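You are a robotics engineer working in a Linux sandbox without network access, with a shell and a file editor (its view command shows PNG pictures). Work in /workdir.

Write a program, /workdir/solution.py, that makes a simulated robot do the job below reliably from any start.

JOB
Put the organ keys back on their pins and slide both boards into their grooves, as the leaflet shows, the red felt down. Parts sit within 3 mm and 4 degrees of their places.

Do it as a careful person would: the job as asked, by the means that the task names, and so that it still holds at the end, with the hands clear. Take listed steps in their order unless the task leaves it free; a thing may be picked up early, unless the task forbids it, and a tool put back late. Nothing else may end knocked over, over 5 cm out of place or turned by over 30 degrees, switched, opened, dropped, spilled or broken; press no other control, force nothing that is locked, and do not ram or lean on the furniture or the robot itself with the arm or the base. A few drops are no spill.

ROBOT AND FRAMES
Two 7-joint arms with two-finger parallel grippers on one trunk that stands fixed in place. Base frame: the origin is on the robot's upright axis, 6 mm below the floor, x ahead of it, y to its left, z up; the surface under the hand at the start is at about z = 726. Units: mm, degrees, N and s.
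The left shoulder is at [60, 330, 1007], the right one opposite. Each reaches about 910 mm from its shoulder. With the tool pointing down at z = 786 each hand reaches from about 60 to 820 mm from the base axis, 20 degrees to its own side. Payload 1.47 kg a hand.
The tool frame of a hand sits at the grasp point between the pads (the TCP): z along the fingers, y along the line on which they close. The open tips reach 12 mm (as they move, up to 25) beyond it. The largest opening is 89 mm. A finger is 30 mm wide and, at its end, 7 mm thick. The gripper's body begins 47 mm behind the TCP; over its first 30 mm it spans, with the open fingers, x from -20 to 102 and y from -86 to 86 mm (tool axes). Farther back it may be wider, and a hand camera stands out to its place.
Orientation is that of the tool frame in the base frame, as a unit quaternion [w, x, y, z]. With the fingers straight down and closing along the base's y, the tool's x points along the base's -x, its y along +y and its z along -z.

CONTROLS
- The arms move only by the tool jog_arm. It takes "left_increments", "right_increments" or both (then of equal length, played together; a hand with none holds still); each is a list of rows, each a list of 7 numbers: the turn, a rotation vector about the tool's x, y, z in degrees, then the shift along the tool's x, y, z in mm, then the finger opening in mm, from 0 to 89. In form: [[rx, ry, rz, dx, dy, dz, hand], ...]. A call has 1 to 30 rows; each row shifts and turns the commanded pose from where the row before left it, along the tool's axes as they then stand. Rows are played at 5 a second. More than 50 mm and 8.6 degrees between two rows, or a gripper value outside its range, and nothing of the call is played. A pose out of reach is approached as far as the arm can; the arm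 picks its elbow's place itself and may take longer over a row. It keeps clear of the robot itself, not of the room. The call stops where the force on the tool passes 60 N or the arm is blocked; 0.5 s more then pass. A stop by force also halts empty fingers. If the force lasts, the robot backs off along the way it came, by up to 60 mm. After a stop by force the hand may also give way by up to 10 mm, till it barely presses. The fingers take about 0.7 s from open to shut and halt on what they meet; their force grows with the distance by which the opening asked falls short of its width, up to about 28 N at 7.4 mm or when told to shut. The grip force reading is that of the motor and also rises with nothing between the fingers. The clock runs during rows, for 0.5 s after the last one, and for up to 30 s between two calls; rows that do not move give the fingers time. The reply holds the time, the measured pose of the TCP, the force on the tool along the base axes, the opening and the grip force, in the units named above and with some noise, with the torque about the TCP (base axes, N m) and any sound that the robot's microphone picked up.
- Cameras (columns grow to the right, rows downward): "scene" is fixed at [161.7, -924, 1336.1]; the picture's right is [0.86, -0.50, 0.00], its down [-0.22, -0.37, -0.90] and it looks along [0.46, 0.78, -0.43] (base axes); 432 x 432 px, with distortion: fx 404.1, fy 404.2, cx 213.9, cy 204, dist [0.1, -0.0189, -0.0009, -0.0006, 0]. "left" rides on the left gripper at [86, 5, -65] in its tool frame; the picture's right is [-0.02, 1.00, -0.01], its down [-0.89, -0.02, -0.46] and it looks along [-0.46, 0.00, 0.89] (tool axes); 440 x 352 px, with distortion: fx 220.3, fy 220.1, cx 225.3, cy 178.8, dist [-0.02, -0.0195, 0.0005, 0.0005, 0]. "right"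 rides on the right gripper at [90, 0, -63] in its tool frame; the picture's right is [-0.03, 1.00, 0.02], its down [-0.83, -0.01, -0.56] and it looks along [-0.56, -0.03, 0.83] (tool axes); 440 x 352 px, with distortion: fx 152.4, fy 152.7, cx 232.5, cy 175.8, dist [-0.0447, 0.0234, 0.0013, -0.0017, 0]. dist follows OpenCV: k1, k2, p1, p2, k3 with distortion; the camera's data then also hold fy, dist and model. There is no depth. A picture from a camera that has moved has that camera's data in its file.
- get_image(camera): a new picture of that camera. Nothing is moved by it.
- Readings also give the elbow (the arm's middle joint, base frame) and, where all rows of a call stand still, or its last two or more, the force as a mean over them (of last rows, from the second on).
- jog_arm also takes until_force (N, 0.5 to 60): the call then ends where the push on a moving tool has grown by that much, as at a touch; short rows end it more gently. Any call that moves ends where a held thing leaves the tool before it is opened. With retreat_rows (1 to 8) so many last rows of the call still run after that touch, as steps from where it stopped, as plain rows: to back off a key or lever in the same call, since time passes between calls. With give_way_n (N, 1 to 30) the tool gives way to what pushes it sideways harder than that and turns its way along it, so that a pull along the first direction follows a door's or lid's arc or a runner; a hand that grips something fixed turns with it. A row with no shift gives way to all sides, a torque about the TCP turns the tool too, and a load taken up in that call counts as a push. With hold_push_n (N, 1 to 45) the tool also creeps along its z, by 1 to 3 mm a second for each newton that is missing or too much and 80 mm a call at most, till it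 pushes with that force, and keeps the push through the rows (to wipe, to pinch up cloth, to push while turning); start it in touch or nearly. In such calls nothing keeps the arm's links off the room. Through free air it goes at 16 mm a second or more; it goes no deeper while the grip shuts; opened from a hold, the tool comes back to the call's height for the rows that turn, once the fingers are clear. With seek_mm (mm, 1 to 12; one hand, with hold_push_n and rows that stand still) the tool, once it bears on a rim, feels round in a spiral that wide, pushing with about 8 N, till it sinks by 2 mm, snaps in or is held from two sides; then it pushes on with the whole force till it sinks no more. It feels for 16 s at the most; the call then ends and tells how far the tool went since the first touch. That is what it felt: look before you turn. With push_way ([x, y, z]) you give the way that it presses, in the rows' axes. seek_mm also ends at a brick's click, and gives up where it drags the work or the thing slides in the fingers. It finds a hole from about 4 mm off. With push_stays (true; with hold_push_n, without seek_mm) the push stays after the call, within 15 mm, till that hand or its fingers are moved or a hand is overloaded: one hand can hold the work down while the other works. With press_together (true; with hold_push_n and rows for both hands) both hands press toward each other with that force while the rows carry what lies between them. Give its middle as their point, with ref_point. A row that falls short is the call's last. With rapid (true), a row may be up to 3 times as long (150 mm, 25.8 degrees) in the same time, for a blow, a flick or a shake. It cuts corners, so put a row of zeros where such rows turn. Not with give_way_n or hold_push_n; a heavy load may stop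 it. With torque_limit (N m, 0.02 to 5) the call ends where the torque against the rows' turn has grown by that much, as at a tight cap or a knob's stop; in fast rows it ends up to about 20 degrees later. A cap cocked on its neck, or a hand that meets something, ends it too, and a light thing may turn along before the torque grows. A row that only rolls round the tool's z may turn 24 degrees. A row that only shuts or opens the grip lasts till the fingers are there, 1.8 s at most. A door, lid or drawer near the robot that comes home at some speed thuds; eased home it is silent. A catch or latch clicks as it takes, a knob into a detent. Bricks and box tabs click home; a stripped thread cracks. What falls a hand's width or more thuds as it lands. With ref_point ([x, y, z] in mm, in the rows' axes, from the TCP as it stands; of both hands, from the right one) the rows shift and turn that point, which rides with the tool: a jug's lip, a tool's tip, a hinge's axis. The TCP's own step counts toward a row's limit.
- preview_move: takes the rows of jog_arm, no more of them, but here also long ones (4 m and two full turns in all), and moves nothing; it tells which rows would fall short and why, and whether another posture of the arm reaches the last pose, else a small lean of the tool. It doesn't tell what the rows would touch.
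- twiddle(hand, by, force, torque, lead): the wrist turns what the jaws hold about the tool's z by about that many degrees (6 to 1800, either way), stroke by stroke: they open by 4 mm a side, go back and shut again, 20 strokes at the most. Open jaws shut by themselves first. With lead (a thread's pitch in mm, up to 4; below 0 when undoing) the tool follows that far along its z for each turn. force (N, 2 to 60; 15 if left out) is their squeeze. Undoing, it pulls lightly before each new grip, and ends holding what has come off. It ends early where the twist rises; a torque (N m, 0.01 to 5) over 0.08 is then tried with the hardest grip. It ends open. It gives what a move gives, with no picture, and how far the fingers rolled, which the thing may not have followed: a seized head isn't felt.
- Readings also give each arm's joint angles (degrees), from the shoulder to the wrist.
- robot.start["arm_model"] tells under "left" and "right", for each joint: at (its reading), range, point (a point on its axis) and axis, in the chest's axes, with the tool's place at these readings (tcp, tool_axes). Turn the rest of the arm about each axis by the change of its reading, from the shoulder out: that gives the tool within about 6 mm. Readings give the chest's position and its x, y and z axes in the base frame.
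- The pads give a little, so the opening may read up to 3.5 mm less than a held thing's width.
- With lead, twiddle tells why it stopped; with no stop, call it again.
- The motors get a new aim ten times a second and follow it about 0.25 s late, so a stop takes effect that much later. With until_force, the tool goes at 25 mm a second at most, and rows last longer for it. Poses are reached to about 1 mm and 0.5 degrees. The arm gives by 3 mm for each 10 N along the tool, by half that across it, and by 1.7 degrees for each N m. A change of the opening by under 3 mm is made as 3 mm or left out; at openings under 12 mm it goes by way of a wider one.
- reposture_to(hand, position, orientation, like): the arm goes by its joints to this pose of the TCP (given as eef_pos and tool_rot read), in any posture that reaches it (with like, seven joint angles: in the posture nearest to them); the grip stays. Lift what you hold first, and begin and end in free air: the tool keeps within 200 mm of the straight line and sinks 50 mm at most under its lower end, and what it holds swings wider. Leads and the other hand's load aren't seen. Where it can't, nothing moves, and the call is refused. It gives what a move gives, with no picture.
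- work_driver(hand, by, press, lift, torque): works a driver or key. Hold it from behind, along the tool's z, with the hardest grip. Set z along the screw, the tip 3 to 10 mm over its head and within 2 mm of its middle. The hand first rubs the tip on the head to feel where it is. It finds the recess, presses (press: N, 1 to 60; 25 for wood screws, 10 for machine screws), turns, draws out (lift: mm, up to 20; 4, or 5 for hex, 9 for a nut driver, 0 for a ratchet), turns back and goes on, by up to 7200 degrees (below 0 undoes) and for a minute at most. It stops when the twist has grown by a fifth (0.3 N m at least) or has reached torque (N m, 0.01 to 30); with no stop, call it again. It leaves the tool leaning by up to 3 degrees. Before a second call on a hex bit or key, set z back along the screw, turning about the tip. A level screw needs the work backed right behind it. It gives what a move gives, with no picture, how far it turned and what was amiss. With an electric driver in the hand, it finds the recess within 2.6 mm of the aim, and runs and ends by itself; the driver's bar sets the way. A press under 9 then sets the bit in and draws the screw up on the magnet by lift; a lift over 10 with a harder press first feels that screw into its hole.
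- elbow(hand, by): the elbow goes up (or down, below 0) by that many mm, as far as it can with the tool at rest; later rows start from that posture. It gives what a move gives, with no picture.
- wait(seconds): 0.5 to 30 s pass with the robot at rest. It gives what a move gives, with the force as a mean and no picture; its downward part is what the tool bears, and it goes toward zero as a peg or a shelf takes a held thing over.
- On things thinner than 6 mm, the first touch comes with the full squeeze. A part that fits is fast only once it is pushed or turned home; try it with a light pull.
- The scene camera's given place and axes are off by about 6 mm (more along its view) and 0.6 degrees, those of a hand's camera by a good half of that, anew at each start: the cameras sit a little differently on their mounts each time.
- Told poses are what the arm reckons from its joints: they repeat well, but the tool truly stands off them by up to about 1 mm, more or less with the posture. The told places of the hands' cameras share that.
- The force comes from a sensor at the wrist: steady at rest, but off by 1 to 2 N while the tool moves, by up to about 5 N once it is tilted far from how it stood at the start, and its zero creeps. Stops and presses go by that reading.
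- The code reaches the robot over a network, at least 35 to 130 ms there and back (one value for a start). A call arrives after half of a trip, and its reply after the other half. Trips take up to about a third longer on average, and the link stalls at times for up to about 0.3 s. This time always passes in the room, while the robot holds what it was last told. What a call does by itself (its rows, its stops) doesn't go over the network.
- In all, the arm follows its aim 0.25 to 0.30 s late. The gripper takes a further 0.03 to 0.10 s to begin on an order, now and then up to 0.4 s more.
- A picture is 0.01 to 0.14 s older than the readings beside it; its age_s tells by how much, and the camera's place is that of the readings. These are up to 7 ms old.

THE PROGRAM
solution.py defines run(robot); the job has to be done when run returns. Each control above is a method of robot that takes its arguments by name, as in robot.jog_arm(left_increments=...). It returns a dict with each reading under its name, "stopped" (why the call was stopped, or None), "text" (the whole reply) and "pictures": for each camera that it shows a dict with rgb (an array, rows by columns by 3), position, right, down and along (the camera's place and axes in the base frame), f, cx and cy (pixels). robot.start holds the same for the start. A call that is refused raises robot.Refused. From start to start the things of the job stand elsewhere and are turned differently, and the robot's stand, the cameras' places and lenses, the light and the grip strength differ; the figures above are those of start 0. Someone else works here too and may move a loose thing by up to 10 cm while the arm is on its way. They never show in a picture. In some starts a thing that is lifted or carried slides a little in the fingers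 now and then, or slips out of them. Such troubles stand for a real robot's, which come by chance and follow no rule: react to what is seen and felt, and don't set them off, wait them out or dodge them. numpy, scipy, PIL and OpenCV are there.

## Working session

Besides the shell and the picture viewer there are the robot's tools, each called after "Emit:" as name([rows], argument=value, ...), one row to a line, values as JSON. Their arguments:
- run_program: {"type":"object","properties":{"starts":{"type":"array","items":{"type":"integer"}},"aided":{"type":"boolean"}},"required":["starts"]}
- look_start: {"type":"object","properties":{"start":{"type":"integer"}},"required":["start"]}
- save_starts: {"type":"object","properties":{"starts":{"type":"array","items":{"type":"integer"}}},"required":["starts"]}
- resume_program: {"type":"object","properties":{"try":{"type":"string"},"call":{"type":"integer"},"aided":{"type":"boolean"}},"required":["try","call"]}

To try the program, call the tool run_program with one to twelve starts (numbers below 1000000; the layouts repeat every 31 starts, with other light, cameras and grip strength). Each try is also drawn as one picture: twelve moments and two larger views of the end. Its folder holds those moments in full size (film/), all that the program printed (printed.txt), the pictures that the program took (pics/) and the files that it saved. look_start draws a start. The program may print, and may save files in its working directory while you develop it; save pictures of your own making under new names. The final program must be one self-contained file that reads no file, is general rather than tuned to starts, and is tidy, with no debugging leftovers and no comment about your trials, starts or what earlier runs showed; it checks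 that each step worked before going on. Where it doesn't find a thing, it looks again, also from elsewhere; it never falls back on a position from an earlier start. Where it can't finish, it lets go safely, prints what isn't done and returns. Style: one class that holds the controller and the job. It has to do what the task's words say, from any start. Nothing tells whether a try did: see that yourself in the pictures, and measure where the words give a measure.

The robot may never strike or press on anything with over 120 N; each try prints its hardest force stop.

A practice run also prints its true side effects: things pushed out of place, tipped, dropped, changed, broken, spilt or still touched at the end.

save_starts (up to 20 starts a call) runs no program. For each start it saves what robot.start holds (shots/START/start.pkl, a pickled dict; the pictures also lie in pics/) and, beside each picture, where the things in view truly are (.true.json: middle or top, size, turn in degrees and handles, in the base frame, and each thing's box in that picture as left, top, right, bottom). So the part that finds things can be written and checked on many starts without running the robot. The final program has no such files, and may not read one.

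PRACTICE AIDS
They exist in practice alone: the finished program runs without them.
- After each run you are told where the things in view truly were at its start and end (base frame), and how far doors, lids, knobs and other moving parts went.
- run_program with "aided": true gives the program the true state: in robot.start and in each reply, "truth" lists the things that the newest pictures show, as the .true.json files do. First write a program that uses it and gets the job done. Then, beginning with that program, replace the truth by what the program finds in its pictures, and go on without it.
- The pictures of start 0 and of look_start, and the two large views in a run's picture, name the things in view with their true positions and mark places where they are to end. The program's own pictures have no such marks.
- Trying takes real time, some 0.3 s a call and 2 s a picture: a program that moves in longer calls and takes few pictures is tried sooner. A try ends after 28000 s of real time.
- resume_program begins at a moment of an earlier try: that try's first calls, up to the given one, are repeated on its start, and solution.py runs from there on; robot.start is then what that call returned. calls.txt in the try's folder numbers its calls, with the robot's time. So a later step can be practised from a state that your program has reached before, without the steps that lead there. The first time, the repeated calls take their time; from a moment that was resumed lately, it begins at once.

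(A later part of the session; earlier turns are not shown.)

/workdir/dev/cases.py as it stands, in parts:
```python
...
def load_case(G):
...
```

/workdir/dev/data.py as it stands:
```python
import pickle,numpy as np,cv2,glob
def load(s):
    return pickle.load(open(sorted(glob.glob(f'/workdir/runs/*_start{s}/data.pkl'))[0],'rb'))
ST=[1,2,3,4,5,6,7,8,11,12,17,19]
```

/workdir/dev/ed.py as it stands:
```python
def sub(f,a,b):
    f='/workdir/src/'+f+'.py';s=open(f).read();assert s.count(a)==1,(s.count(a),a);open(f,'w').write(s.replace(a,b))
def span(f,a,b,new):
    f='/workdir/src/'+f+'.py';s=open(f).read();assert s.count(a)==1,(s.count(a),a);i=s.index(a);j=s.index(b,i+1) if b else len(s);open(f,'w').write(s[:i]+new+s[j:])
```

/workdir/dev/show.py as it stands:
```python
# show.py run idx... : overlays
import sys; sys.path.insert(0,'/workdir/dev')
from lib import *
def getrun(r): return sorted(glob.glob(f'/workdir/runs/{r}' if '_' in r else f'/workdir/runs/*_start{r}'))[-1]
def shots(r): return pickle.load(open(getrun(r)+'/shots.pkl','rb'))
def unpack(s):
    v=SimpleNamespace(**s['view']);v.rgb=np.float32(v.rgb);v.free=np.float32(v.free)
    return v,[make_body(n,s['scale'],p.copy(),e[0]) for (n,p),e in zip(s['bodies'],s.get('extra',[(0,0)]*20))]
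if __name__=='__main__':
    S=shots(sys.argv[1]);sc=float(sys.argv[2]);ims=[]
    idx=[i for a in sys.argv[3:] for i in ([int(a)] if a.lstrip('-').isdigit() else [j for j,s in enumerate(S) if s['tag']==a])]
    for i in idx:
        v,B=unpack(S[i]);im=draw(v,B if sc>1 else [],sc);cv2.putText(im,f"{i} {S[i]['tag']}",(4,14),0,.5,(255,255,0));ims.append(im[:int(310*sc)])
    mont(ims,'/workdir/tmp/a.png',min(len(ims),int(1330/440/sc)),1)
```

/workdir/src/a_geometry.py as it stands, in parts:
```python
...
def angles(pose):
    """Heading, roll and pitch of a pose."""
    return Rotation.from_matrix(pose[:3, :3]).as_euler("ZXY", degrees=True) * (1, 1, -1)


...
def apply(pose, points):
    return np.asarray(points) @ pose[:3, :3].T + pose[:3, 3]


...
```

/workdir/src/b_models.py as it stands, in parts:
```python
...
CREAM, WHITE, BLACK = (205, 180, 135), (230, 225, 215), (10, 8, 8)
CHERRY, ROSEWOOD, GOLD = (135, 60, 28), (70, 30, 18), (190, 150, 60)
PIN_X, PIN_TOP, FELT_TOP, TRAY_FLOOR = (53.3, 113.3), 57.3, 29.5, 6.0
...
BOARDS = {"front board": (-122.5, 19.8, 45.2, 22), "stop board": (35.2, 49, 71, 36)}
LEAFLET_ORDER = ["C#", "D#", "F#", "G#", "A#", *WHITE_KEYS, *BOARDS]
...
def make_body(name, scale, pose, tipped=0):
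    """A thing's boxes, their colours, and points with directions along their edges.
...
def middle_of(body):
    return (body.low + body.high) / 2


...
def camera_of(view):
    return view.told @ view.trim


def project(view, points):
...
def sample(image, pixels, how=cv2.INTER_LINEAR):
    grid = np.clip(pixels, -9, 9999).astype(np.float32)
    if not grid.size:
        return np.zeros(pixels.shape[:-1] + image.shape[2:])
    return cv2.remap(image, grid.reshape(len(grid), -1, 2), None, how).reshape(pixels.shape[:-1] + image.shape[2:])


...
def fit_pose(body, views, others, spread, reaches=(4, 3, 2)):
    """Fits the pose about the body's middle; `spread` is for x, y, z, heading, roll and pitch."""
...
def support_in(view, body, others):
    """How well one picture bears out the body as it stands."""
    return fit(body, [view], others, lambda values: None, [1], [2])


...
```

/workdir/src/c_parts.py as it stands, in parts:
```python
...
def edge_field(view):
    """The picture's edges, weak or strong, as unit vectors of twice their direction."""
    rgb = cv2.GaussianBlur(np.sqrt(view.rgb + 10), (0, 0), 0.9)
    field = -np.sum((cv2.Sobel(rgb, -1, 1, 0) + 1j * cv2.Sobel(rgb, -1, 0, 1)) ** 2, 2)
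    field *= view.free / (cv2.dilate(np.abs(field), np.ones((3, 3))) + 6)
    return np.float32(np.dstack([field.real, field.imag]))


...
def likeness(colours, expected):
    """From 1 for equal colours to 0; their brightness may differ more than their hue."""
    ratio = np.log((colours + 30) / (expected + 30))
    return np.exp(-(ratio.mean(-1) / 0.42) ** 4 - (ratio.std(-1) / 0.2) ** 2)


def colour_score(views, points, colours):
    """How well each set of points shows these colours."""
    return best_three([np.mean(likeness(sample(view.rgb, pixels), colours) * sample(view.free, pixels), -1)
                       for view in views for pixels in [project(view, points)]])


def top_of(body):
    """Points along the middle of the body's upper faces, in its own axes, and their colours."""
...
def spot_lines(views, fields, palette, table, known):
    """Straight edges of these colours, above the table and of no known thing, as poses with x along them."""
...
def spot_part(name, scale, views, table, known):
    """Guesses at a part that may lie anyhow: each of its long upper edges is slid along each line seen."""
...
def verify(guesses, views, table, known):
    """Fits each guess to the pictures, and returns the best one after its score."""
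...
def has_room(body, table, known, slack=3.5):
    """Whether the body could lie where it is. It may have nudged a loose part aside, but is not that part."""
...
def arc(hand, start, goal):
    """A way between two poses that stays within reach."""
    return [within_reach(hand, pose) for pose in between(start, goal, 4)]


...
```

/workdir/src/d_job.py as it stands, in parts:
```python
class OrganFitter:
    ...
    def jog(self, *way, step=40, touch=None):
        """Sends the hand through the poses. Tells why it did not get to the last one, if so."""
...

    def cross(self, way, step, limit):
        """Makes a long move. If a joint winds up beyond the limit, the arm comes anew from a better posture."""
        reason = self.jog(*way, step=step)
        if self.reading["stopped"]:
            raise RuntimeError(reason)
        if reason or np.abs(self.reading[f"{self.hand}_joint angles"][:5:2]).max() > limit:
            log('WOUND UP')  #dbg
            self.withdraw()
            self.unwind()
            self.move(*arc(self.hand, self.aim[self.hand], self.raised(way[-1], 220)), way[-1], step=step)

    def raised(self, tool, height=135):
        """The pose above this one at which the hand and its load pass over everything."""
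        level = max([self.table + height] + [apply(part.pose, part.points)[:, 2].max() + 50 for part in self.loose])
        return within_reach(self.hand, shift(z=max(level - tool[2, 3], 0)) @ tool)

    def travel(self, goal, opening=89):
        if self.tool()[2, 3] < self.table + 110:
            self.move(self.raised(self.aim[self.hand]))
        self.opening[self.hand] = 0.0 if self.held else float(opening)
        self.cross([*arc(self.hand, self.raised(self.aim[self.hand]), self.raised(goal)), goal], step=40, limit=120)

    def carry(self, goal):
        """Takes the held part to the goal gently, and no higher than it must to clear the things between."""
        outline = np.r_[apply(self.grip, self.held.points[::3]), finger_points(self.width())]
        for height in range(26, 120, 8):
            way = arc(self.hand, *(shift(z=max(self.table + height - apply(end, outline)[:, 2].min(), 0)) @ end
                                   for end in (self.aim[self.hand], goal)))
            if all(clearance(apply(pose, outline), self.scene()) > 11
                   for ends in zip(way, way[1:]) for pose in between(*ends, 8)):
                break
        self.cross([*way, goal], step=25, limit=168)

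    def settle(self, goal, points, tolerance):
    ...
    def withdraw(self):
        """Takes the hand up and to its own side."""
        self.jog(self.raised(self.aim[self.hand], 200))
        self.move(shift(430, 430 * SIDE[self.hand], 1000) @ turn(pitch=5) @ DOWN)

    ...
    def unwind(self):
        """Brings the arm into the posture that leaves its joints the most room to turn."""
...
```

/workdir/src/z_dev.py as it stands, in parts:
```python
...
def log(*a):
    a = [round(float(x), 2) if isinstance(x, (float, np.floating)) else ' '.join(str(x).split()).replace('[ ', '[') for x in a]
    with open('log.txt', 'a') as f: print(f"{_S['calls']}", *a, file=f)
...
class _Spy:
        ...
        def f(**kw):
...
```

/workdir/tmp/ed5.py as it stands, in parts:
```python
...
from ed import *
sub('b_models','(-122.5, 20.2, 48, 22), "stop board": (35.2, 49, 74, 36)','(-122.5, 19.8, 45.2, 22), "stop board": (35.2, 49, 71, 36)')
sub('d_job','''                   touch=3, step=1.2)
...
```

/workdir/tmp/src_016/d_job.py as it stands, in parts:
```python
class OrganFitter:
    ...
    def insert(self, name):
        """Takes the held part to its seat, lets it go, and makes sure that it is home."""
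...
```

View /workdir/tmp/a.png

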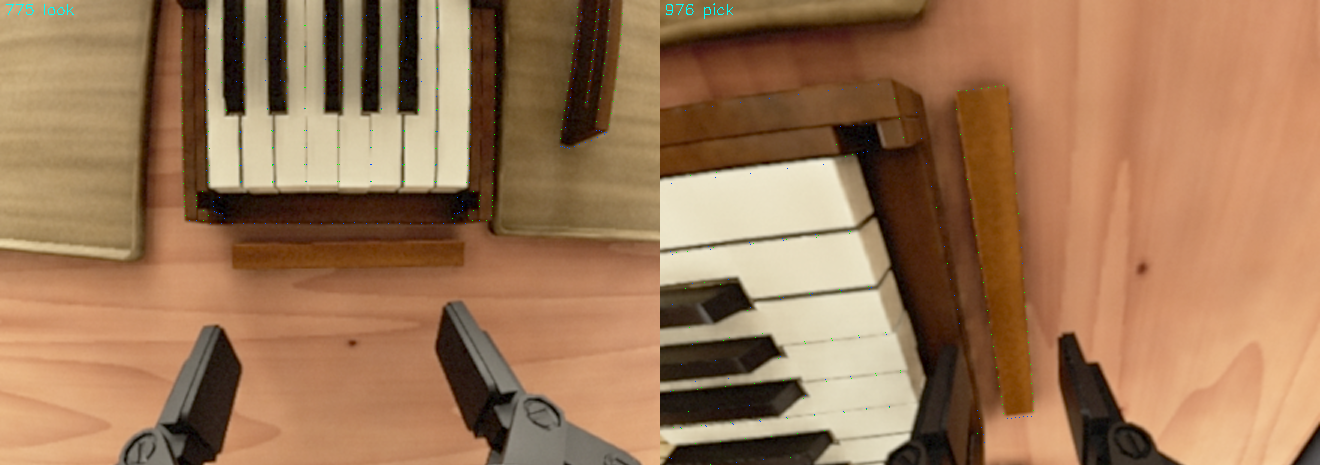

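```bash
cd /workdir && cat tmp/mk.py dev/evalf.py dev/cases.py; python3 dev/cases.py '027_*' 2>&1 | tail -70 | cut -c1-170
```

```text
import sys; sys.path.insert(0,'/workdir/dev')
from cases import *
out={}
for r,c,G in cases(sys.argv[1]):
    out[r[:3]+'_'+r[9:],c]=G
pickle.dump(out,open(sys.argv[2],'wb'));print(len(out),sum(G[-1]['lost'][3]!='benched' for G in out.values()))
# evalf.py pkl [hard|all] : offline finder evaluation
import sys,os; os.environ['OMP_NUM_THREADS']='1';os.environ['OPENBLAS_NUM_THREADS']='1'; sys.path.insert(0,'/workdir/dev')
from cases import *
cv2.setNumThreads(1)
from multiprocessing import Pool
A=pickle.load(open(sys.argv[1],'rb'))
def one(key):
    C=load_case(A[key]);t=np.array(C.truth['centre']);t0=time.time()
    G=spot_part(C.name,C.k,C.V,C.table,C.K);t1=time.time();R=[]
    for i,g in enumerate(G):
        s=fit_pose(g,C.V,C.K,(3,3,3,2,10,2),(5,3,2,2));top,col=top_of(g)
        c=colour_score(C.V,apply(g.pose,top),col);e=norm(apply(g.pose,middle_of(g))-t)
        R.append((s*c**.5*has_room(g,C.table,C.K),s,c,e,i,g.tipped,angles(g.pose)[1]))
    R.sort(reverse=True)
    f=lambda L:'%.2f (s %.2f c %.2f e %.0f #%d t%d r%.0f)'%L[0] if L else '-'
    return f"{key[0]} {key[1]} {C.name} true {f([r for r in R if r[3]<4])} false {f([r for r in R if r[3]>25])} {'OK' if R and R[0][3]<4 else 'BAD'} {t1-t0:.0f}+{time.time()-t1:.0f}s"
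hard=[('023_11',83),('023_12',470),('023_15',379),('023_9',690)]
keys=hard if sys.argv[2]=='hard' else [k for k in A if A[k][-1]['lost'][3]!='benched'] if sys.argv[2]=='all' else eval(sys.argv[2])
with Pool(2) as p:
    for l in p.imap(one,keys): print(l,flush=True)
# search cases with truth
import sys,os; sys.path.insert(0,'/workdir/dev')
from show import *
def cases(pattern='023_*'):
    for d in sorted(glob.glob('/workdir/runs/'+pattern)):
        S=shots(os.path.basename(d))
        for i,s in enumerate(S):
            if s['tag']=='search': yield os.path.basename(d),s['call'],[x for x in S[:i+1] if x['tag'] in('look','search')][-5:]
def load_case(G):
    s=G[-1];V=[unpack(x)[0] for x in G];k=s['scale']
    K=[make_body(n,k,p.copy(),t) for n,p,t in s['known']]
    for n in s['fitted']: join(K[0],make_body(n,k,np.eye(4)),seat_of(n,k))
    name=s['lost'][0]
    kind=name if name in BOARDS else 'white organ key' if name in WHITE_KEYS else 'black organ key'
    mids=[apply(b.pose,middle_of(b)) for b in K[1:]]+[apply(K[0].pose@seat_of(n,k),middle_of(make_body(n,k,np.eye(4)))) for n in s['fitted']]
    T=[t for t in s['truth'] or [] if kind in t['name'] or ('board' in kind and 'board' in t['name'])]
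    t=max(T,key=lambda t:min([norm(m-t['centre']) for m in mids]+[999])) if T else None
    return SimpleNamespace(V=V,K=K,k=k,name=name,table=s['table'],truth=t,found=s['found'],lost=s['lost'],fitted=s['fitted'],all=s['truth'])
if __name__=='__main__':
    n=0
    for r,c,G in cases(sys.argv[1]):
        C=load_case(G);n+=1
        f=C.found and make_body(C.name,C.k,*C.found)
        e=norm(apply(f.pose,middle_of(f))-C.truth['centre']) if f else 999
        if e>3: print(r,c,C.name,'err',round(e,1),f and f.tipped,{k:v for k,v in C.truth.items() if k not in('name','size')},'table',round(C.table))
    print(n)
027_start11 1794 stop board err 337.7 270 {'centre': [430.0, 16.0, 762.0], 'yaw': 15.0, 'tilt': 20, 'foot_top_z': [719.0, 804.0]} table 719
027_start11 1806 stop board err 362.4 0 {'centre': [430.0, 16.0, 762.0], 'yaw': 15.0, 'tilt': 20, 'foot_top_z': [719.0, 804.0]} table 719
027_start12 926 stop board err 156.1 0 {'centre': [664.0, 52.0, 782.0], 'yaw': 91.0, 'tilt': 0, 'foot_top_z': [763.0, 801.0]} table 711
027_start12 972 stop board err 157.4 0 {'centre': [664.0, 52.0, 782.0], 'yaw': 91.0, 'tilt': 0, 'foot_top_z': [763.0, 801.0]} table 711
027_start12 1022 stop board err 188.5 0 {'centre': [664.0, 52.0, 782.0], 'yaw': 91.0, 'tilt': 0, 'foot_top_z': [763.0, 801.0]} table 711
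027_start14 779 front board err 22.1 90 {'centre': [461.0, -102.0, 732.0], 'yaw': 91.0, 'tilt': 90, 'foot_top_z': [726.0, 738.0]} table 727
027_start14 793 front board err 21.9 90 {'centre': [461.0, -102.0, 732.0], 'yaw': 91.0, 'tilt': 90, 'foot_top_z': [726.0, 738.0]} table 727
027_start14 803 front board err 23.0 90 {'centre': [461.0, -102.0, 732.0], 'yaw': 91.0, 'tilt': 90, 'foot_top_z': [726.0, 738.0]} table 727
027_start14 821 front board err 265.0 90 {'centre': [461.0, -102.0, 732.0], 'yaw': 91.0, 'tilt': 90, 'foot_top_z': [726.0, 738.0]} table 727
027_start14 831 front board err 252.9 90 {'centre': [461.0, -102.0, 732.0], 'yaw': 91.0, 'tilt': 90, 'foot_top_z': [726.0, 738.0]} table 727
027_start14 841 front board err 262.2 90 {'centre': [461.0, -102.0, 732.0], 'yaw': 91.0, 'tilt': 90, 'foot_top_z': [726.0, 738.0]} table 727
027_start14 851 front board err 205.0 90 {'centre': [461.0, -102.0, 732.0], 'yaw': 91.0, 'tilt': 90, 'foot_top_z': [726.0, 738.0]} table 727
027_start14 863 front board err 395.3 90 {'centre': [461.0, -102.0, 732.0], 'yaw': 91.0, 'tilt': 90, 'foot_top_z': [726.0, 738.0]} table 727
027_start14 875 front board err 335.2 90 {'centre': [461.0, -102.0, 732.0], 'yaw': 91.0, 'tilt': 90, 'foot_top_z': [726.0, 738.0]} table 727
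027_start14 887 front board err 243.8 90 {'centre': [461.0, -102.0, 732.0], 'yaw': 91.0, 'tilt': 90, 'foot_top_z': [726.0, 738.0]} table 727
027_start14 899 front board err 329.5 90 {'centre': [461.0, -102.0, 732.0], 'yaw': 91.0, 'tilt': 90, 'foot_top_z': [726.0, 738.0]} table 727
027_start14 926 front board err 255.5 90 {'centre': [461.0, -102.0, 732.0], 'yaw': 91.0, 'tilt': 90, 'foot_top_z': [726.0, 738.0]} table 727
027_start14 936 front board err 261.1 90 {'centre': [461.0, -102.0, 732.0], 'yaw': 91.0, 'tilt': 90, 'foot_top_z': [726.0, 738.0]} table 727
027_start14 946 front board err 23.6 90 {'centre': [461.0, -102.0, 732.0], 'yaw': 91.0, 'tilt': 90, 'foot_top_z': [726.0, 738.0]} table 727
027_start14 958 front board err 251.6 90 {'centre': [461.0, -102.0, 732.0], 'yaw': 91.0, 'tilt': 90, 'foot_top_z': [726.0, 738.0]} table 727
027_start14 1000 front board err 191.5 90 {'centre': [461.0, -102.0, 732.0], 'yaw': 91.0, 'tilt': 90, 'foot_top_z': [726.0, 738.0]} table 727
027_start14 1010 front board err 22.0 90 {'centre': [461.0, -102.0, 732.0], 'yaw': 91.0, 'tilt': 90, 'foot_top_z': [726.0, 738.0]} table 727
027_start14 1020 front board err 211.8 0 {'centre': [461.0, -102.0, 732.0], 'yaw': 91.0, 'tilt': 90, 'foot_top_z': [726.0, 738.0]} table 727
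027_start14 1034 front board err 265.6 90 {'centre': [461.0, -102.0, 732.0], 'yaw': 91.0, 'tilt': 90, 'foot_top_z': [726.0, 738.0]} table 727
027_start14 1044 front board err 23.8 90 {'centre': [461.0, -102.0, 732.0], 'yaw': 91.0, 'tilt': 90, 'foot_top_z': [726.0, 738.0]} table 727
027_start14 1054 front board err 218.0 90 {'centre': [461.0, -102.0, 732.0], 'yaw': 91.0, 'tilt': 90, 'foot_top_z': [726.0, 738.0]} table 727
027_start14 1064 front board err 205.2 90 {'centre': [461.0, -102.0, 732.0], 'yaw': 91.0, 'tilt': 90, 'foot_top_z': [726.0, 738.0]} table 727
027_start14 1078 front board err 334.1 90 {'centre': [461.0, -102.0, 732.0], 'yaw': 91.0, 'tilt': 90, 'foot_top_z': [726.0, 738.0]} table 727
027_start14 1090 front board err 395.3 90 {'centre': [461.0, -102.0, 732.0], 'yaw': 91.0, 'tilt': 90, 'foot_top_z': [726.0, 738.0]} table 727
027_start14 1102 front board err 327.4 90 {'centre': [461.0, -102.0, 732.0], 'yaw': 91.0, 'tilt': 90, 'foot_top_z': [726.0, 738.0]} table 727
027_start14 1114 front board err 253.2 90 {'centre': [461.0, -102.0, 732.0], 'yaw': 91.0, 'tilt': 90, 'foot_top_z': [726.0, 738.0]} table 727
027_start14 1137 front board err 448.6 90 {'centre': [461.0, -102.0, 732.0], 'yaw': 91.0, 'tilt': 90, 'foot_top_z': [726.0, 738.0]} table 727
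027_start14 1147 front board err 183.6 90 {'centre': [461.0, -102.0, 732.0], 'yaw': 91.0, 'tilt': 90, 'foot_top_z': [726.0, 738.0]} table 727
027_start14 1185 front board err 21.6 90 {'centre': [461.0, -102.0, 732.0], 'yaw': 91.0, 'tilt': 90, 'foot_top_z': [726.0, 738.0]} table 727
027_start14 1195 front board err 271.4 90 {'centre': [461.0, -102.0, 732.0], 'yaw': 91.0, 'tilt': 90, 'foot_top_z': [726.0, 738.0]} table 727
027_start14 1205 front board err 219.2 0 {'centre': [461.0, -102.0, 732.0], 'yaw': 91.0, 'tilt': 90, 'foot_top_z': [726.0, 738.0]} table 727
027_start14 1219 front board err 272.8 90 {'centre': [461.0, -102.0, 732.0], 'yaw': 91.0, 'tilt': 90, 'foot_top_z': [726.0, 738.0]} table 727
027_start14 1229 front board err 23.0 90 {'centre': [461.0, -102.0, 732.0], 'yaw': 91.0, 'tilt': 90, 'foot_top_z': [726.0, 738.0]} table 727
027_start14 1239 front board err 196.5 90 {'centre': [461.0, -102.0, 732.0], 'yaw': 91.0, 'tilt': 90, 'foot_top_z': [726.0, 738.0]} table 727
027_start14 1249 front board err 261.6 90 {'centre': [461.0, -102.0, 732.0], 'yaw': 91.0, 'tilt': 90, 'foot_top_z': [726.0, 738.0]} table 727
027_start14 1263 front board err 339.2 90 {'centre': [461.0, -102.0, 732.0], 'yaw': 91.0, 'tilt': 90, 'foot_top_z': [726.0, 738.0]} table 727
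027_start14 1275 front board err 386.4 90 {'centre': [461.0, -102.0, 732.0], 'yaw': 91.0, 'tilt': 90, 'foot_top_z': [726.0, 738.0]} table 727
027_start14 1287 front board err 313.5 90 {'centre': [461.0, -102.0, 732.0], 'yaw': 91.0, 'tilt': 90, 'foot_top_z': [726.0, 738.0]} table 727
027_start14 1299 front board err 238.1 90 {'centre': [461.0, -102.0, 732.0], 'yaw': 91.0, 'tilt': 90, 'foot_top_z': [726.0, 738.0]} table 727
027_start14 1322 front board err 192.7 90 {'centre': [461.0, -102.0, 732.0], 'yaw': 91.0, 'tilt': 90, 'foot_top_z': [726.0, 738.0]} table 727
027_start14 1332 front board err 183.5 90 {'centre': [461.0, -102.0, 732.0], 'yaw': 91.0, 'tilt': 90, 'foot_top_z': [726.0, 738.0]} table 727
027_start14 1370 front board err 20.8 90 {'centre': [461.0, -102.0, 732.0], 'yaw': 91.0, 'tilt': 90, 'foot_top_z': [726.0, 738.0]} table 727
027_start14 1380 front board err 21.5 90 {'centre': [461.0, -102.0, 732.0], 'yaw': 91.0, 'tilt': 90, 'foot_top_z': [726.0, 738.0]} table 727
027_start14 1390 front board err 216.6 90 {'centre': [461.0, -102.0, 732.0], 'yaw': 91.0, 'tilt': 90, 'foot_top_z': [726.0, 738.0]} table 727
027_start14 1404 front board err 272.7 90 {'centre': [461.0, -102.0, 732.0], 'yaw': 91.0, 'tilt': 90, 'foot_top_z': [726.0, 738.0]} table 727
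027_start14 1414 front board err 200.7 90 {'centre': [461.0, -102.0, 732.0], 'yaw': 91.0, 'tilt': 90, 'foot_top_z': [726.0, 738.0]} table 727
027_start14 1424 front board err 216.4 90 {'centre': [461.0, -102.0, 732.0], 'yaw': 91.0, 'tilt': 90, 'foot_top_z': [726.0, 738.0]} table 727
027_start14 1434 front board err 262.5 90 {'centre': [461.0, -102.0, 732.0], 'yaw': 91.0, 'tilt': 90, 'foot_top_z': [726.0, 738.0]} table 727
027_start14 1448 front board err 335.0 90 {'centre': [461.0, -102.0, 732.0], 'yaw': 91.0, 'tilt': 90, 'foot_top_z': [726.0, 738.0]} table 727
027_start14 1460 front board err 390.3 90 {'centre': [461.0, -102.0, 732.0], 'yaw': 91.0, 'tilt': 90, 'foot_top_z': [726.0, 738.0]} table 727
027_start14 1472 front board err 345.0 90 {'centre': [461.0, -102.0, 732.0], 'yaw': 91.0, 'tilt': 90, 'foot_top_z': [726.0, 738.0]} table 727
027_start14 1484 front board err 252.6 90 {'centre': [461.0, -102.0, 732.0], 'yaw': 91.0, 'tilt': 90, 'foot_top_z': [726.0, 738.0]} table 727
027_start19 1008 A err 3.5 0 {'centre': [396.0, -117.0, 723.0], 'yaw': -15.0, 'tilt': 0, 'foot_top_z': [715.0, 732.0]} table 715
027_start19 1306 stop board err 364.6 0 {'centre': [400.0, -119.0, 732.0], 'yaw': -105.0, 'tilt': 0, 'foot_top_z': [715.0, 748.0]} table 715
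027_start19 1316 stop board err 305.5 0 {'centre': [400.0, -119.0, 732.0], 'yaw': -105.0, 'tilt': 0, 'foot_top_z': [715.0, 748.0]} table 715
027_start19 1326 stop board err 363.5 0 {'centre': [400.0, -119.0, 732.0], 'yaw': -105.0, 'tilt': 0, 'foot_top_z': [715.0, 748.0]} table 715
027_start19 1338 stop board err 282.7 0 {'centre': [400.0, -119.0, 732.0], 'yaw': -105.0, 'tilt': 0, 'foot_top_z': [715.0, 748.0]} table 715
027_start19 1350 stop board err 382.0 90 {'centre': [400.0, -119.0, 732.0], 'yaw': -105.0, 'tilt': 0, 'foot_top_z': [715.0, 748.0]} table 715
027_start19 1362 stop board err 531.2 270 {'centre': [400.0, -119.0, 732.0], 'yaw': -105.0, 'tilt': 0, 'foot_top_z': [715.0, 748.0]} table 715
027_start19 1374 stop board err 362.6 90 {'centre': [400.0, -119.0, 732.0], 'yaw': -105.0, 'tilt': 0, 'foot_top_z': [715.0, 748.0]} table 715
Traceback (most recent call last):
  File "/workdir/dev/cases.py", line 24, in <module>
    e=norm(apply(f.pose,middle_of(f))-C.truth['centre']) if f else 999
                                      ~~~~~~~^^^^^^^^^^
TypeError: 'NoneType' object is not subscriptable
```

```bash
cd /workdir && python3 tmp/mk.py '027_*' tmp/c27.pkl; python3 dev/evalf.py tmp/c27.pkl "[('027_14',779),('027_14',793),('027_14',968),('027_12',926),('027_12',1022),('027_19',1306)]"; grep -a -E "guess|plan|pick fit|TROUBLE|DROPPED|seating|pressed|insert|set down" runs/027_start12/log.txt | awk '$1>=900' | cut -c1-150; echo; grep -a -E "guess|plan|pick fit|TROUBLE|DROPPED|seating|pressed|insert|set down" runs/027_start11/log.txt | awk '$1>=1661' | cut -c1-150; echo;  grep -a -E "guess|plan|pick fit|TROUBLE|DROPPED|seating|pressed|insert|set down" runs/027_start19/log.txt | awk '$1>=1219' | cut -c1-150
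```

```text
240 134
027_14 779 front board true - false 0.23 (s 0.28 c 0.66 e 155 #21 t0 r-10) BAD 2+2s
027_14 793 front board true - false 0.23 (s 0.29 c 0.61 e 191 #6 t90 r-3) BAD 2+1s
027_14 968 front board true 0.48 (s 0.68 c 0.49 e 1 #11 t90 r2) false 0.25 (s 0.28 c 0.80 e 271 #15 t90 r-9) OK 2+1s
027_12 926 stop board true 0.41 (s 0.42 c 0.96 e 2 #1 t0 r2) false 0.45 (s 0.53 c 0.73 e 156 #14 t0 r-2) BAD 14+5s
027_12 1022 stop board true - false 0.17 (s 0.30 c 0.33 e 188 #28 t0 r-1) BAD 14+3s
027_19 1306 stop board true - false 0.17 (s 0.21 c 0.66 e 365 #10 t0 r-3) BAD 10+2s
900 pick fit 0.47 [-0.58 0.12 -0.01] [-0.01 -0.04 -0. ]
907 DROPPED at row 19
907 TROUBLE stop board the part slipped out of the fingers
926 guess stop board 0.45 0 [590.7 -75.43 729.62] [0.19 -1.93 0.18]
926 plan stop board right strayed 0 -> bench cost 39.83 room -4.86 [-93.82 12. 0. 0. 0. ] 17.62
930 pick fit 0.36 [0.98 -3.89 -0.02] [0.31 0.06 0. ]
933 TROUBLE stop board the fingers met something beside the part
952 guess stop board 0.32 0 [662.94 51.86 779.39] [91.4 3.16 -0.16]
962 guess stop board 0.37 0 [662.89 51.93 780.11] [91.5 3.58 0.04]
972 guess stop board 0.46 0 [588.09 -75.63 729.9 ] [0.25 -1.46 0.36]
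972 plan stop board right strayed 0 -> bench cost 43.47 room -8.07 [-3.82 12. 0. 0. 0. ] 18.04
976 pick fit 0.26 [-1.37 -2.34 -0.01] [0.19 0. -0.01]
979 TROUBLE stop board the fingers met something beside the part
998 guess stop board 0.32 0 [662.74 51.88 779.64] [91.47 3.28 -0.05]
1008 guess stop board 0.37 0 [663. 51.71 780.38] [91.47 3.68 0.04]
1022 guess stop board 0.17 0 [546.56 -87.92 735.63] [-179.68 -1.46 -0.6 ]
1032 guess stop board 0.42 0 [663.3 51.76 780.03] [91.43 2.71 -0.27]
1034 seating stop board 0.93 [-0.35 -0.82]
1037 pressed stop board 4 8 -0.59 [-0.2, 0.2, 0.0]

1661 DROPPED at row 0
1661 TROUBLE stop board the part slipped out of the fingers
1680 guess stop board 0.29 0 [430.13 17.44 759.86] [-168.15 10.46 -14.38]
1694 guess stop board 0.3 0 [429.82 17.82 760.03] [12.4 -8.58 14.34]
1704 guess stop board 0.31 0 [429.95 17.71 759.9 ] [12.26 -9.1 14.18]
1716 guess stop board 0.25 0 [429.88 17.99 759.57] [-166.17 4.25 -14.1 ]
1730 guess stop board 0.16 270 [630.81 -138. 729.08] [-174.35 3.06 -1.45]
1742 guess stop board 0.16 90 [631.46 -138.32 727.2 ] [5.2 -1.68 -0.04]
1758 guess stop board 0.16 0 [683.95 182.23 743.44] [-18.81 -1.5 0.02]
1770 guess stop board 0.14 0 [536.11 -269.23 744.35] [-84.61 3.97 0.63]
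1782 guess stop board 0.15 90 [630.52 401.13 725.16] [71.3 -0.71 0.5 ]
1794 guess stop board 0.14 270 [733.12 -128. 724.37] [-174.69 3.66 0.03]
1806 guess stop board 0.12 0 [613.72 327.91 745.54] [-108.98 -7.29 -0.67]
1806 plan stop board left strayed 0 -> bench cost 10.16 room 3.5 [2.37 12. 0. 0. 0. ] 17.3
1810 pick fit 0.45 [-0.29 -0.37 0.14] [-0.11 0.01 -0.03]
1821 set down -1.32
1832 guess stop board 0.46 0 [401.78 43.88 736.2 ] [-75.18 2.18 0.05]
1832 plan stop board left benched 0 -> seat cost 0.0 room 3.5 [0 12 0 0 0] 17.3
1836 pick fit 0.72 [-0.08 -0.01 0.06] [-0.09 -0. -0.03]
1847 insert stop board at [0.55 0.51 -0.11] [-0.11 -0.16 -0.07]
1855 seating stop board 0.83 [0.05 -0.33]
1858 pressed stop board 0 8 -0.09 [-0.3, 0.7, 0.7]

1219 DROPPED at row 17
1219 TROUBLE stop board the part slipped out of the fingers
1238 guess stop board 0.41 0 [414.36 -126.55 730.16] [-108.57 1.69 0.11]
1238 plan stop board right strayed 0 -> bench cost 10.37 room 3.5 [-5.57 12. 180. 0. 0. ] 16.44
1242 pick fit 0.69 [-0.23 -0.74 0.05] [0.09 -0.03 0.01]
1251 set down -1.65
1262 guess stop board 0.38 0 [398.91 -118.46 730.57] [75.1 3.83 0.15]
1272 guess stop board 0.38 0 [398.71 -118.61 730.58] [-104.84 -4.4 0.18]
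1286 guess stop board 0.36 0 [399.92 -119.49 730.42] [-104.74 1.85 -0.01]
1296 guess stop board 0.34 0 [399.18 -117.92 731.19] [75.5 6.89 -0.59]
1306 guess stop board 0.17 0 [724.9 46.47 732.17] [-173.46 -3.31 -0.71]
1316 guess stop board 0.22 0 [662.78 36.16 745.22] [6.84 5.02 -0.05]
1326 guess stop board 0.19 0 [732.65 -265.36 741.67] [-171.08 2.43 0.54]
1338 guess stop board 0.3 0 [510.92 140.98 739.31] [96.68 -5.38 -0.5 ]
1350 guess stop board 0.17 90 [578.27 -456.68 721.63] [-81.02 -11.54 0.09]
1362 guess stop board 0.17 270 [814.22 213.45 720.94] [-83.29 9.67 0.24]
1374 guess stop board 0.23 90 [739.98 -244.58 720.92] [-170.95 -3.03 0.25]
1374 plan stop board right benched 0 -> seat cost 0.0 room 3.5 [0 12 180 0 0] 16.44
1378 pick fit 0.37 [-0.3 1.13 -0.1 ] [-0.11 0.02 -0. ]
1398 insert stop board at [0.6 0.11 -0.28] [0.33 -0.07 -0.01]
1406 seating stop board 0.64 [-1.93 -1.59]
1409 pressed stop board 0 8 0.15 [-1.0, 0.6, -0.6]
```

```bash
cd /workdir && cat > tmp/col.py <<'E'
import sys; sys.path.insert(0,'/workdir/dev')
from show import *
import os
for name in BOARDS:
  R=[]
  for d in sorted(glob.glob('/workdir/runs/02[347]_*')):
    S=shots(os.path.basename(d))
    for s in S:
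        if s['tag']=='pick' and len(s['fitted'])==LEAFLET_ORDER.index(name):
            v,B=unpack(s); b=[x for x in B if x.name==name]
            if not b: continue
            top,col=top_of(b[0]);p=project(v,apply(b[0].pose,top));f=sample(v.free,p)>.9
            if f.sum()<3: continue
            c=np.median(sample(v.rgb,p)[f],0);R.append(c)
            print(d[-11:].replace('start',''),s['hand'][0],b[0].tipped,np.int32(c),round(float(likeness(c,col[0])),2),end='; ')
  print('\n',name,np.median(R,0),np.exp(np.log(np.array(R)+30).mean(0))-30)
E
python3 tmp/col.py
```

```text
023_10 r 0 [187 100  41] 0.72; 023_10 r 90 [125  51  10] 0.65; 023_10 r 90 [128  53  12] 0.67; 023_10 r 90 [123  52  11] 0.7; 023_10 r 90 [150  70  24] 0.86; 023_10 l 0 [135  69  29] 0.96; 023_13 r 0 [141  66  49] 0.67; 023_15 r 0 [97 40 29] 0.64; 024_16 r 0 [161  75  59] 0.58; 024_18 r 0 [133  63  31] 0.98; 024_20 r 0 [113  48  32] 0.78; 024_31 r 0 [172  82  38] 0.94; 024_33 l 0 [175 121  67] 0.23; 024_33 l 0 [108  61  24] 0.86; 024_34 l 0 [157  72  26] 0.86; 024_34 l 0 [127  50  12] 0.72; 024_35 r 0 [177  84  59] 0.62; 024_35 r 0 [140  58  39] 0.83; 024_37 r 0 [155  63  35] 0.96; 027_11 r 0 [127  62  26] 0.98; 027_11 r 0 [121  59  25] 0.97; 027_11 r 0 [121  59  28] 0.95; 027_11 r 0 [116  61  29] 0.9; 027_11 r 0 [121  62  29] 0.93; 027_11 r 90 [109  49  19] 0.97; 027_11 r 90 [110  51  19] 0.97; 027_11 l 0 [121  62  26] 0.94; 027_12 r 0 [136  66  47] 0.68; 027_12 r 90 [119  51  34] 0.8; 027_12 l 90 [129  63  29] 0.98; 027_12 r 0 [124  53  35] 0.8; 027_14 r 0 [95 41  8] 0.67; 027_14 r 90 [68 30 13] 0.35; 027_14 l 90 [80 29  1] 0.17; 027_14 l 90 [101  47  23] 0.9; 027_14 l 90 [89 33  3] 0.31; 027_14 l 90 [94 41 19] 0.86; 027_14 l 90 [91 34  2] 0.28; 027_14 l 90 [97 45 21] 0.89; 027_17 r 0 [119  57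  27] 0.96; 027_17 r 0 [120  59  29] 0.94; 027_17 r 0 [136  66  32] 0.98; 027_19 r 0 [92 39 11] 0.77; 027_19 r 0 [74 28  7] 0.35; 027_19 r 0 [107  48  18] 0.97; /027_8 r 0 [106  53  19] 0.93; /027_9 r 0 [154  66  33] 0.99; /027_9 r 90 [124  47  19] 0.95; /027_9 r 90 [135  61  34] 0.94; /027_9 l 0 [125  55  29] 0.97; 
 front board [122.71  57.85  27.09] [121.51  56.04  25.23]
023_10 r 0 [87 40 15] 0.75; 023_13 r 0 [75 37 28] 0.9; 023_15 r 0 [107  57  49] 0.39; 024_16 r 0 [107  57  46] 0.44; 024_16 r 0 [77 38 31] 0.87; 024_18 l 0 [78 44 19] 0.85; 024_20 l 0 [93 47 35] 0.83; 024_31 r 0 [85 37 15] 0.85; 024_33 r 0 [58 36 12] 0.78; 024_34 r 0 [65 27  3] 0.55; 024_35 l 0 [124  68  54] 0.12; 024_35 l 0 [76 31 19] 0.99; 024_37 r 0 [74 30 16] 0.97; 027_11 r 0 [58 27 10] 0.94; 027_11 r 270 [67 26 12] 0.94; 027_11 r 90 [58 23 10] 0.98; 027_11 l 90 [92 48 33] 0.86; 027_11 l 90 [76 30 15] 0.94; 027_11 l 270 [63 29 13] 0.97; 027_11 l 0 [42 18  6] 0.82; 027_11 l 0 [69 38 17] 0.9; 027_12 r 0 [77 36 26] 0.96; 027_12 r 0 [58 26 23] 0.79; 027_12 r 0 [60 26 24] 0.78; 027_17 l 0 [129  89  72] 0.0; 027_17 l 90 [51 16  8] 0.91; 027_17 r 270 [81 35 15] 0.87; 027_17 r 270 [63 24 11] 0.97; 027_17 r 90 [90 41 24] 0.96; 027_17 r 270 [83 34 16] 0.9; 027_17 r 90 [85 38 23] 0.99; 027_17 r 0 [70 35 16] 0.94; 027_19 r 0 [52 23  8] 0.91; 027_19 r 0 [56 25  9] 0.93; 027_19 r 0 [52 23  8] 0.92; 027_19 r 0 [42 17  6] 0.81; /027_8 r 0 [58 30 11] 0.88; /027_9 r 0 [92 41 21] 0.91; /027_9 r 90 [87 30 17] 0.86; /027_9 r 90 [79 28 13] 0.85; /027_9 l 0 [68 32 19] 0.99; 
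 stop board [75.29 32.53 16.37] [73.56 34.3  19.1 ]
```

```bash
cd /workdir && python3 - <<'E'
import sys; sys.path.insert(0,'dev')
from ed import *
sub('b_models','(135, 60, 28), (70, 30, 18)','(120, 55, 22), (72, 32, 17)')
E
python3 dev/evalf.py tmp/c27.pkl "[k for k in A if k[0]=='027_14' and k[1] in (779,793,803,946,968,1010,1044,1157,1185)]"
cat > tmp/t.py <<'E'
import sys; sys.path.insert(0,'/workdir/dev')
from cases import *
A=pickle.load(open('tmp/c27.pkl','rb'))
C=load_case(A['027_14',779]);T=load_case(A['027_14',968])
g=make_body(C.name,C.k,*T.found)
print(verify([g],C.V,C.table,C.K)[0],[round(support_in(v,g,C.K),2) for v in C.V])
top,col=top_of(g)
for v in C.V:
    p=project(v,apply(g.pose,top));print(np.median(sample(v.rgb,p),0),sample(v.free,p).mean())
F=[edge_field(v) for v in C.V]
L=spot_lines(C.V,F,g.colours,C.table,C.K)
for l in L:
    if abs(l[0,3]-455)<40 and abs(l[1,3]+100)<120: print(l[:3,3].round(),angles(l).round())
print(len(L))
E
python3 tmp/t.py
```

```text
027_14 779 front board true 0.32 (s 0.67 c 0.23 e 0 #11 t90 r-1) false 0.23 (s 0.31 c 0.58 e 184 #18 t90 r15) OK 2+1s
027_14 793 front board true 0.34 (s 0.62 c 0.29 e 0 #1 t90 r1) false 0.23 (s 0.29 c 0.64 e 191 #9 t90 r-3) OK 2+1s
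027_14 803 front board true 0.31 (s 0.77 c 0.17 e 0 #4 t90 r0) false 0.27 (s 0.39 c 0.48 e 247 #29 t90 r5) OK 3+2s
027_14 946 front board true 0.27 (s 0.73 c 0.14 e 0 #27 t90 r0) false 0.23 (s 0.38 c 0.39 e 168 #26 t0 r1) BAD 3+2s
027_14 968 front board true 0.53 (s 0.68 c 0.61 e 1 #2 t90 r2) false 0.23 (s 0.28 c 0.70 e 271 #26 t90 r-9) OK 2+1s
027_14 1010 front board true 0.32 (s 0.60 c 0.27 e 0 #10 t90 r1) false 0.22 (s 0.29 c 0.57 e 192 #28 t90 r1) OK 2+1s
027_14 1044 front board true 0.29 (s 0.76 c 0.15 e 0 #20 t90 r-0) false 0.26 (s 0.32 c 0.63 e 171 #16 t90 r11) BAD 3+2s
027_14 1157 front board true 0.55 (s 0.73 c 0.58 e 1 #0 t90 r2) false 0.14 (s 0.17 c 0.67 e 185 #25 t0 r9) OK 3+2s
027_14 1185 front board true 0.32 (s 0.59 c 0.30 e 1 #25 t90 r4) false 0.18 (s 0.22 c 0.69 e 193 #14 t90 r-4) OK 2+1s
0.3190571237553611 [np.float64(0.72), np.float64(0.42), np.float64(0.52), np.float64(0.6), np.float64(0.73)]
[63.41 23.32  3.58] 0.8888889
[65.15 24.15  2.95] 1.0
[64.   22.16  2.88] 1.0
[58.48 19.07  1.72] 1.0
[59.53 19.97  2.15] 1.0
[ 450. -101.  736.] [-89.   0.  -0.]
[ 450. -100.  737.] [-89.   0.   1.]
[ 451. -113.  746.] [91.  0. -1.]
[449. -47. 737.] [-90.   0.  -2.]
[ 451. -175.  736.] [-92.   0.  -7.]
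[ 452. -119.  740.] [91.  0. -3.]
[449. -25. 736.] [-92.  -0. -10.]
[486. -23. 743.] [-91.   0.  -1.]
[470. -43. 739.] [-91.   0.  -6.]
[486.   2. 742.] [-91.   0.   8.]
40
```

```bash
cd /workdir && nproc; ls -la tmp/*.pkl | head; python3 tmp/mk.py '02[34]_*' tmp/c24.pkl; cat > tmp/ev2.py <<'E'
import sys,os; os.environ['OMP_NUM_THREADS']='1';os.environ['OPENBLAS_NUM_THREADS']='1'; sys.path.insert(0,'/workdir/dev')
from cases import *
import lib
cv2.setNumThreads(1)
from multiprocessing import Pool
A={**pickle.load(open('tmp/c27.pkl','rb')),**pickle.load(open('tmp/c24.pkl','rb'))}
G_=spot_part.__globals__
def mk(off,b,h):
    def likeness(colours, expected):
        ratio = np.log((colours + off) / (expected + off))
        return np.exp(-(ratio.mean(-1) / b) ** 4 - (ratio.std(-1) / h) ** 2)
    return likeness
P=[(30,.42,.2),(30,.55,.2),(30,.7,.2),(30,.55,.14),(30,.7,.14),(50,.45,.12)]
def one(key):
    C=load_case(A[key])
    if not C.truth: return None
    t=np.array(C.truth['centre']);G_['likeness']=mk(*P[1])
    G=spot_part(C.name,C.k,C.V,C.table,C.K);R=[]
    last=apply(C.lost[1],middle_of(make_body(C.name,C.k,C.lost[1],C.lost[2])))
    for i,g in enumerate(G):
        s=fit_pose(g,C.V,C.K,(3,3,3,2,10,2),(5,3,2,2))*has_room(g,C.table,C.K);top,col=top_of(g);cs=[]
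        for p in P:
            G_['likeness']=mk(*p);cs.append(colour_score(C.V,apply(g.pose,top),col))
        m=apply(g.pose,middle_of(g))
        R.append((s,norm(m-t),norm((m-last)[:2]),angles(g.pose)[1],apply(g.pose,g.points)[:,2].min()-C.table,*cs))
    cam=np.mean([camera_of(v)[:2,3] for v in C.V],0)
    return key,C.name,norm(cam-t[:2]),np.array(R)
keys=[k for k in A if A[k][-1]['lost'][3]!='benched' or A[k][-1]['lost'][0] in BOARDS]
keys=[k for k in keys if not(k[0]=='027_14' and k[1]>1100)]
print(len(keys),flush=True)
with Pool(2) as p: out=[r for r in p.imap(one,keys) if r]
pickle.dump(out,open('tmp/ev2.pkl','wb'))
E
timeout 3000 python3 tmp/ev2.py
```

```text
2
-rw-r--r-- 1 agent agent 748805267 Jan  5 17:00 tmp/c27.pkl
-rw-r--r-- 1 agent agent      8472 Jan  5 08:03 tmp/cal.pkl
-rw-r--r-- 1 agent agent 375029374 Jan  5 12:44 tmp/cases23.pkl
-rw-r--r-- 1 agent agent 121861149 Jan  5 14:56 tmp/held.pkl
-rw-r--r-- 1 agent agent    486513 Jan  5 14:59 tmp/heldres.pkl
158 75
211
Still running in the background as job /tmp/bash_jobs.1000/50c29fd9cb8b (pid 8629).
```

```bash
cd /workdir && ls shots | tr '\n' ' '; python3 - <<'E'
import glob,json,collections
C=collections.Counter()
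for f in glob.glob('shots/*/pics/*scene*.true.json'):
    T=json.load(open(f)); T=T if isinstance(T,list) else T.get('things',T)
    for t in T: C[t['name'].rstrip('0123456789 '),t.get('tilt')]+=1
print(C)
E
```

```text
0 1 10 11 12 13 14 15 16 17 18 19 2 20 3 31 32 35 4 5 6 62 66 7 8 9 Counter({('white organ key', 0): 208, ('black organ key', 0): 130, ('key frame', 0): 26, ('low front board', 0): 26, ('felted stop board', 0): 26})
```

```bash
cd /workdir && python3 - <<'E'
import sys; sys.path.insert(0,'dev')
from ed import *
span('d_job','    def cross(','    def raised(','''    def cross(self, way, step, limit):
        """Makes a long move, and tells if the hand got there.

        If a joint winds up beyond the limit, the arm comes anew from a better posture.
        """
        reason = self.jog(*way, step=step)
        wound = np.abs(self.reading[f"{self.hand}_joint angles"][:5:2]).max() > limit
        if (reason or wound) and not self.reading["stopped"]:
            log('WOUND UP')  #dbg
            self.withdraw()
            self.unwind()
            reason = self.jog(*arc(self.hand, self.aim[self.hand], self.raised(way[-1], 220)), way[-1], step=step)
        if self.reading["stopped"]:
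            raise RuntimeError(reason)
        return not reason

''')
sub('d_job','''    def travel(self, goal, opening=89):
''','''    def travel(self, goal, opening=89):
        """Takes the hand over everything to the goal, or as near to it as the arm gets."""
''')
sub('d_job','''        self.cross([*way, goal], step=25, limit=168)
''','''        if not self.cross([*way, goal], step=25, limit=168):
            raise RuntimeError("the part could not be carried there")
''')
E
cat /tmp/bash_jobs.1000/50c29fd9cb8b/rc
```

```text
cat: /tmp/bash_jobs.1000/50c29fd9cb8b/rc: No such file or directory
```

```bash
cd /workdir && cat > tmp/ev3.py <<'E'
import pickle,numpy as np
O=pickle.load(open('tmp/ev2.pkl','rb'))
P=[(30,.42,.2),(30,.55,.2),(30,.7,.2),(30,.55,.14),(30,.7,.14),(50,.45,.12)]
def ev(f,tag,show=0):
    T=[];F=[];bad=0;M=[]
    for key,name,d,R in O:
        if not len(R): continue
        sc=f(R);t=sc[R[:,1]<5].max(initial=-1);fa=sc[R[:,1]>18].max(initial=0)
        if t>0 and d<160: T.append(t);bad+=fa>t;M.append(t/fa if fa else 9)
        F.append(sc[R[:,1]>60].max(initial=0))
        if show and ((t>0 and d<160 and t<show) or F[-1]>show-.06 or (t<0 and d<130)): print(key,name,round(d),round(t,2),round(fa,2),round(F[-1],2))
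    T=np.array(T);F=np.array(F);th=np.sort(F)[-4]
    print(tag,len(T),'bad',bad,'trueP',np.percentile(T,[2,5,10,50]).round(2),'falseP',np.sort(F)[[-20,-10,-4,-2,-1]].round(2),'missed',(T<th).sum(),'ratio',np.percentile(M,[2,5,10]).round(2))
for i,p in enumerate(P):
    ev(lambda R:R[:,0]*R[:,5+i]**.5,p)
for i in 1,2,4:
    ev(lambda R:R[:,0]*R[:,5+i]**.3,(P[i],.3))
    ev(lambda R:R[:,0]*R[:,5+i]**.5*(1+.25*(R[:,2]<60)),(P[i],'near'))
if __name__=='__main__': ev(lambda R:R[:,0]*R[:,7]**.5,'',.42)
E
python3 tmp/ev3.py
```

```text
(30, 0.42, 0.2) 162 bad 4 trueP [0.29 0.32 0.4  0.58] falseP [0.29 0.34 0.48 0.52 0.56] missed 39 ratio [1.   1.27 1.46]
(30, 0.55, 0.2) 162 bad 4 trueP [0.32 0.41 0.44 0.59] falseP [0.3  0.35 0.48 0.53 0.57] missed 30 ratio [1.01 1.49 1.85]
(30, 0.7, 0.2) 162 bad 4 trueP [0.32 0.41 0.45 0.6 ] falseP [0.3  0.36 0.48 0.53 0.57] missed 25 ratio [1.   1.49 1.89]
(30, 0.55, 0.14) 162 bad 3 trueP [0.31 0.4  0.42 0.56] falseP [0.27 0.34 0.48 0.5  0.56] missed 35 ratio [1.06 1.51 1.91]
(30, 0.7, 0.14) 162 bad 3 trueP [0.32 0.4  0.42 0.58] falseP [0.28 0.34 0.48 0.51 0.56] missed 30 ratio [1.06 1.51 1.91]
(50, 0.45, 0.12) 162 bad 3 trueP [0.32 0.4  0.43 0.57] falseP [0.27 0.35 0.48 0.51 0.55] missed 36 ratio [1.05 1.52 1.9 ]
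((30, 0.55, 0.2), 0.3) 162 bad 4 trueP [0.33 0.41 0.45 0.61] falseP [0.33 0.37 0.51 0.54 0.59] missed 26 ratio [0.97 1.47 1.79]
((30, 0.55, 0.2), 'near') 162 bad 3 trueP [0.39 0.44 0.5  0.68] falseP [0.31 0.4  0.57 0.64 0.66] missed 37 ratio [1.1  1.58 1.74]
((30, 0.7, 0.2), 0.3) 162 bad 4 trueP [0.34 0.41 0.45 0.62] falseP [0.34 0.37 0.51 0.54 0.59] missed 24 ratio [0.97 1.46 1.83]
((30, 0.7, 0.2), 'near') 162 bad 3 trueP [0.39 0.44 0.51 0.71] falseP [0.31 0.4  0.57 0.64 0.66] missed 36 ratio [1.08 1.57 1.75]
((30, 0.7, 0.14), 0.3) 162 bad 4 trueP [0.33 0.41 0.45 0.61] falseP [0.31 0.36 0.51 0.53 0.59] missed 30 ratio [1.   1.48 1.84]
((30, 0.7, 0.14), 'near') 162 bad 3 trueP [0.39 0.41 0.49 0.67] falseP [0.29 0.37 0.56 0.62 0.63] missed 43 ratio [1.16 1.61 1.77]
('027_11', 1680) stop board 13 0.31 0.0 0.0
('027_11', 1694) stop board 31 0.33 0.0 0.0
('027_11', 1704) stop board 113 0.32 0.18 0.0
('027_12', 926) stop board 31 0.4 0.45 0.45
('027_12', 952) stop board 159 0.31 0.24 0.24
('027_12', 962) stop board 151 0.36 0.32 0.23
('027_12', 972) stop board 45 0.41 0.45 0.45
('027_12', 1032) stop board 46 0.41 0.43 0.43
('027_14', 887) front board 381 -1.0 0.36 0.36
('027_19', 1238) stop board 27 0.41 0.21 0.0
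('027_19', 1262) stop board 24 0.39 0.0 0.0
('027_19', 1272) stop board 84 0.42 0.2 0.2
('023_10', 864) C' 10 0.67 0.48 0.48
('023_11', 83) C# 88 0.14 0.21 0.21
('023_11', 109) C# 269 -1.0 0.48 0.48
('023_11', 136) C# 216 -1.0 0.51 0.51
('023_13', 921) C' 59 0.72 0.57 0.57
('023_15', 1129) C' 56 0.78 0.53 0.53
('023_8', 98) F# 45 -1.0 0.34 0.34
 162 bad 4 trueP [0.32 0.41 0.45 0.6 ] falseP [0.3  0.36 0.48 0.53 0.57] missed 25 ratio [1.   1.49 1.89]
```

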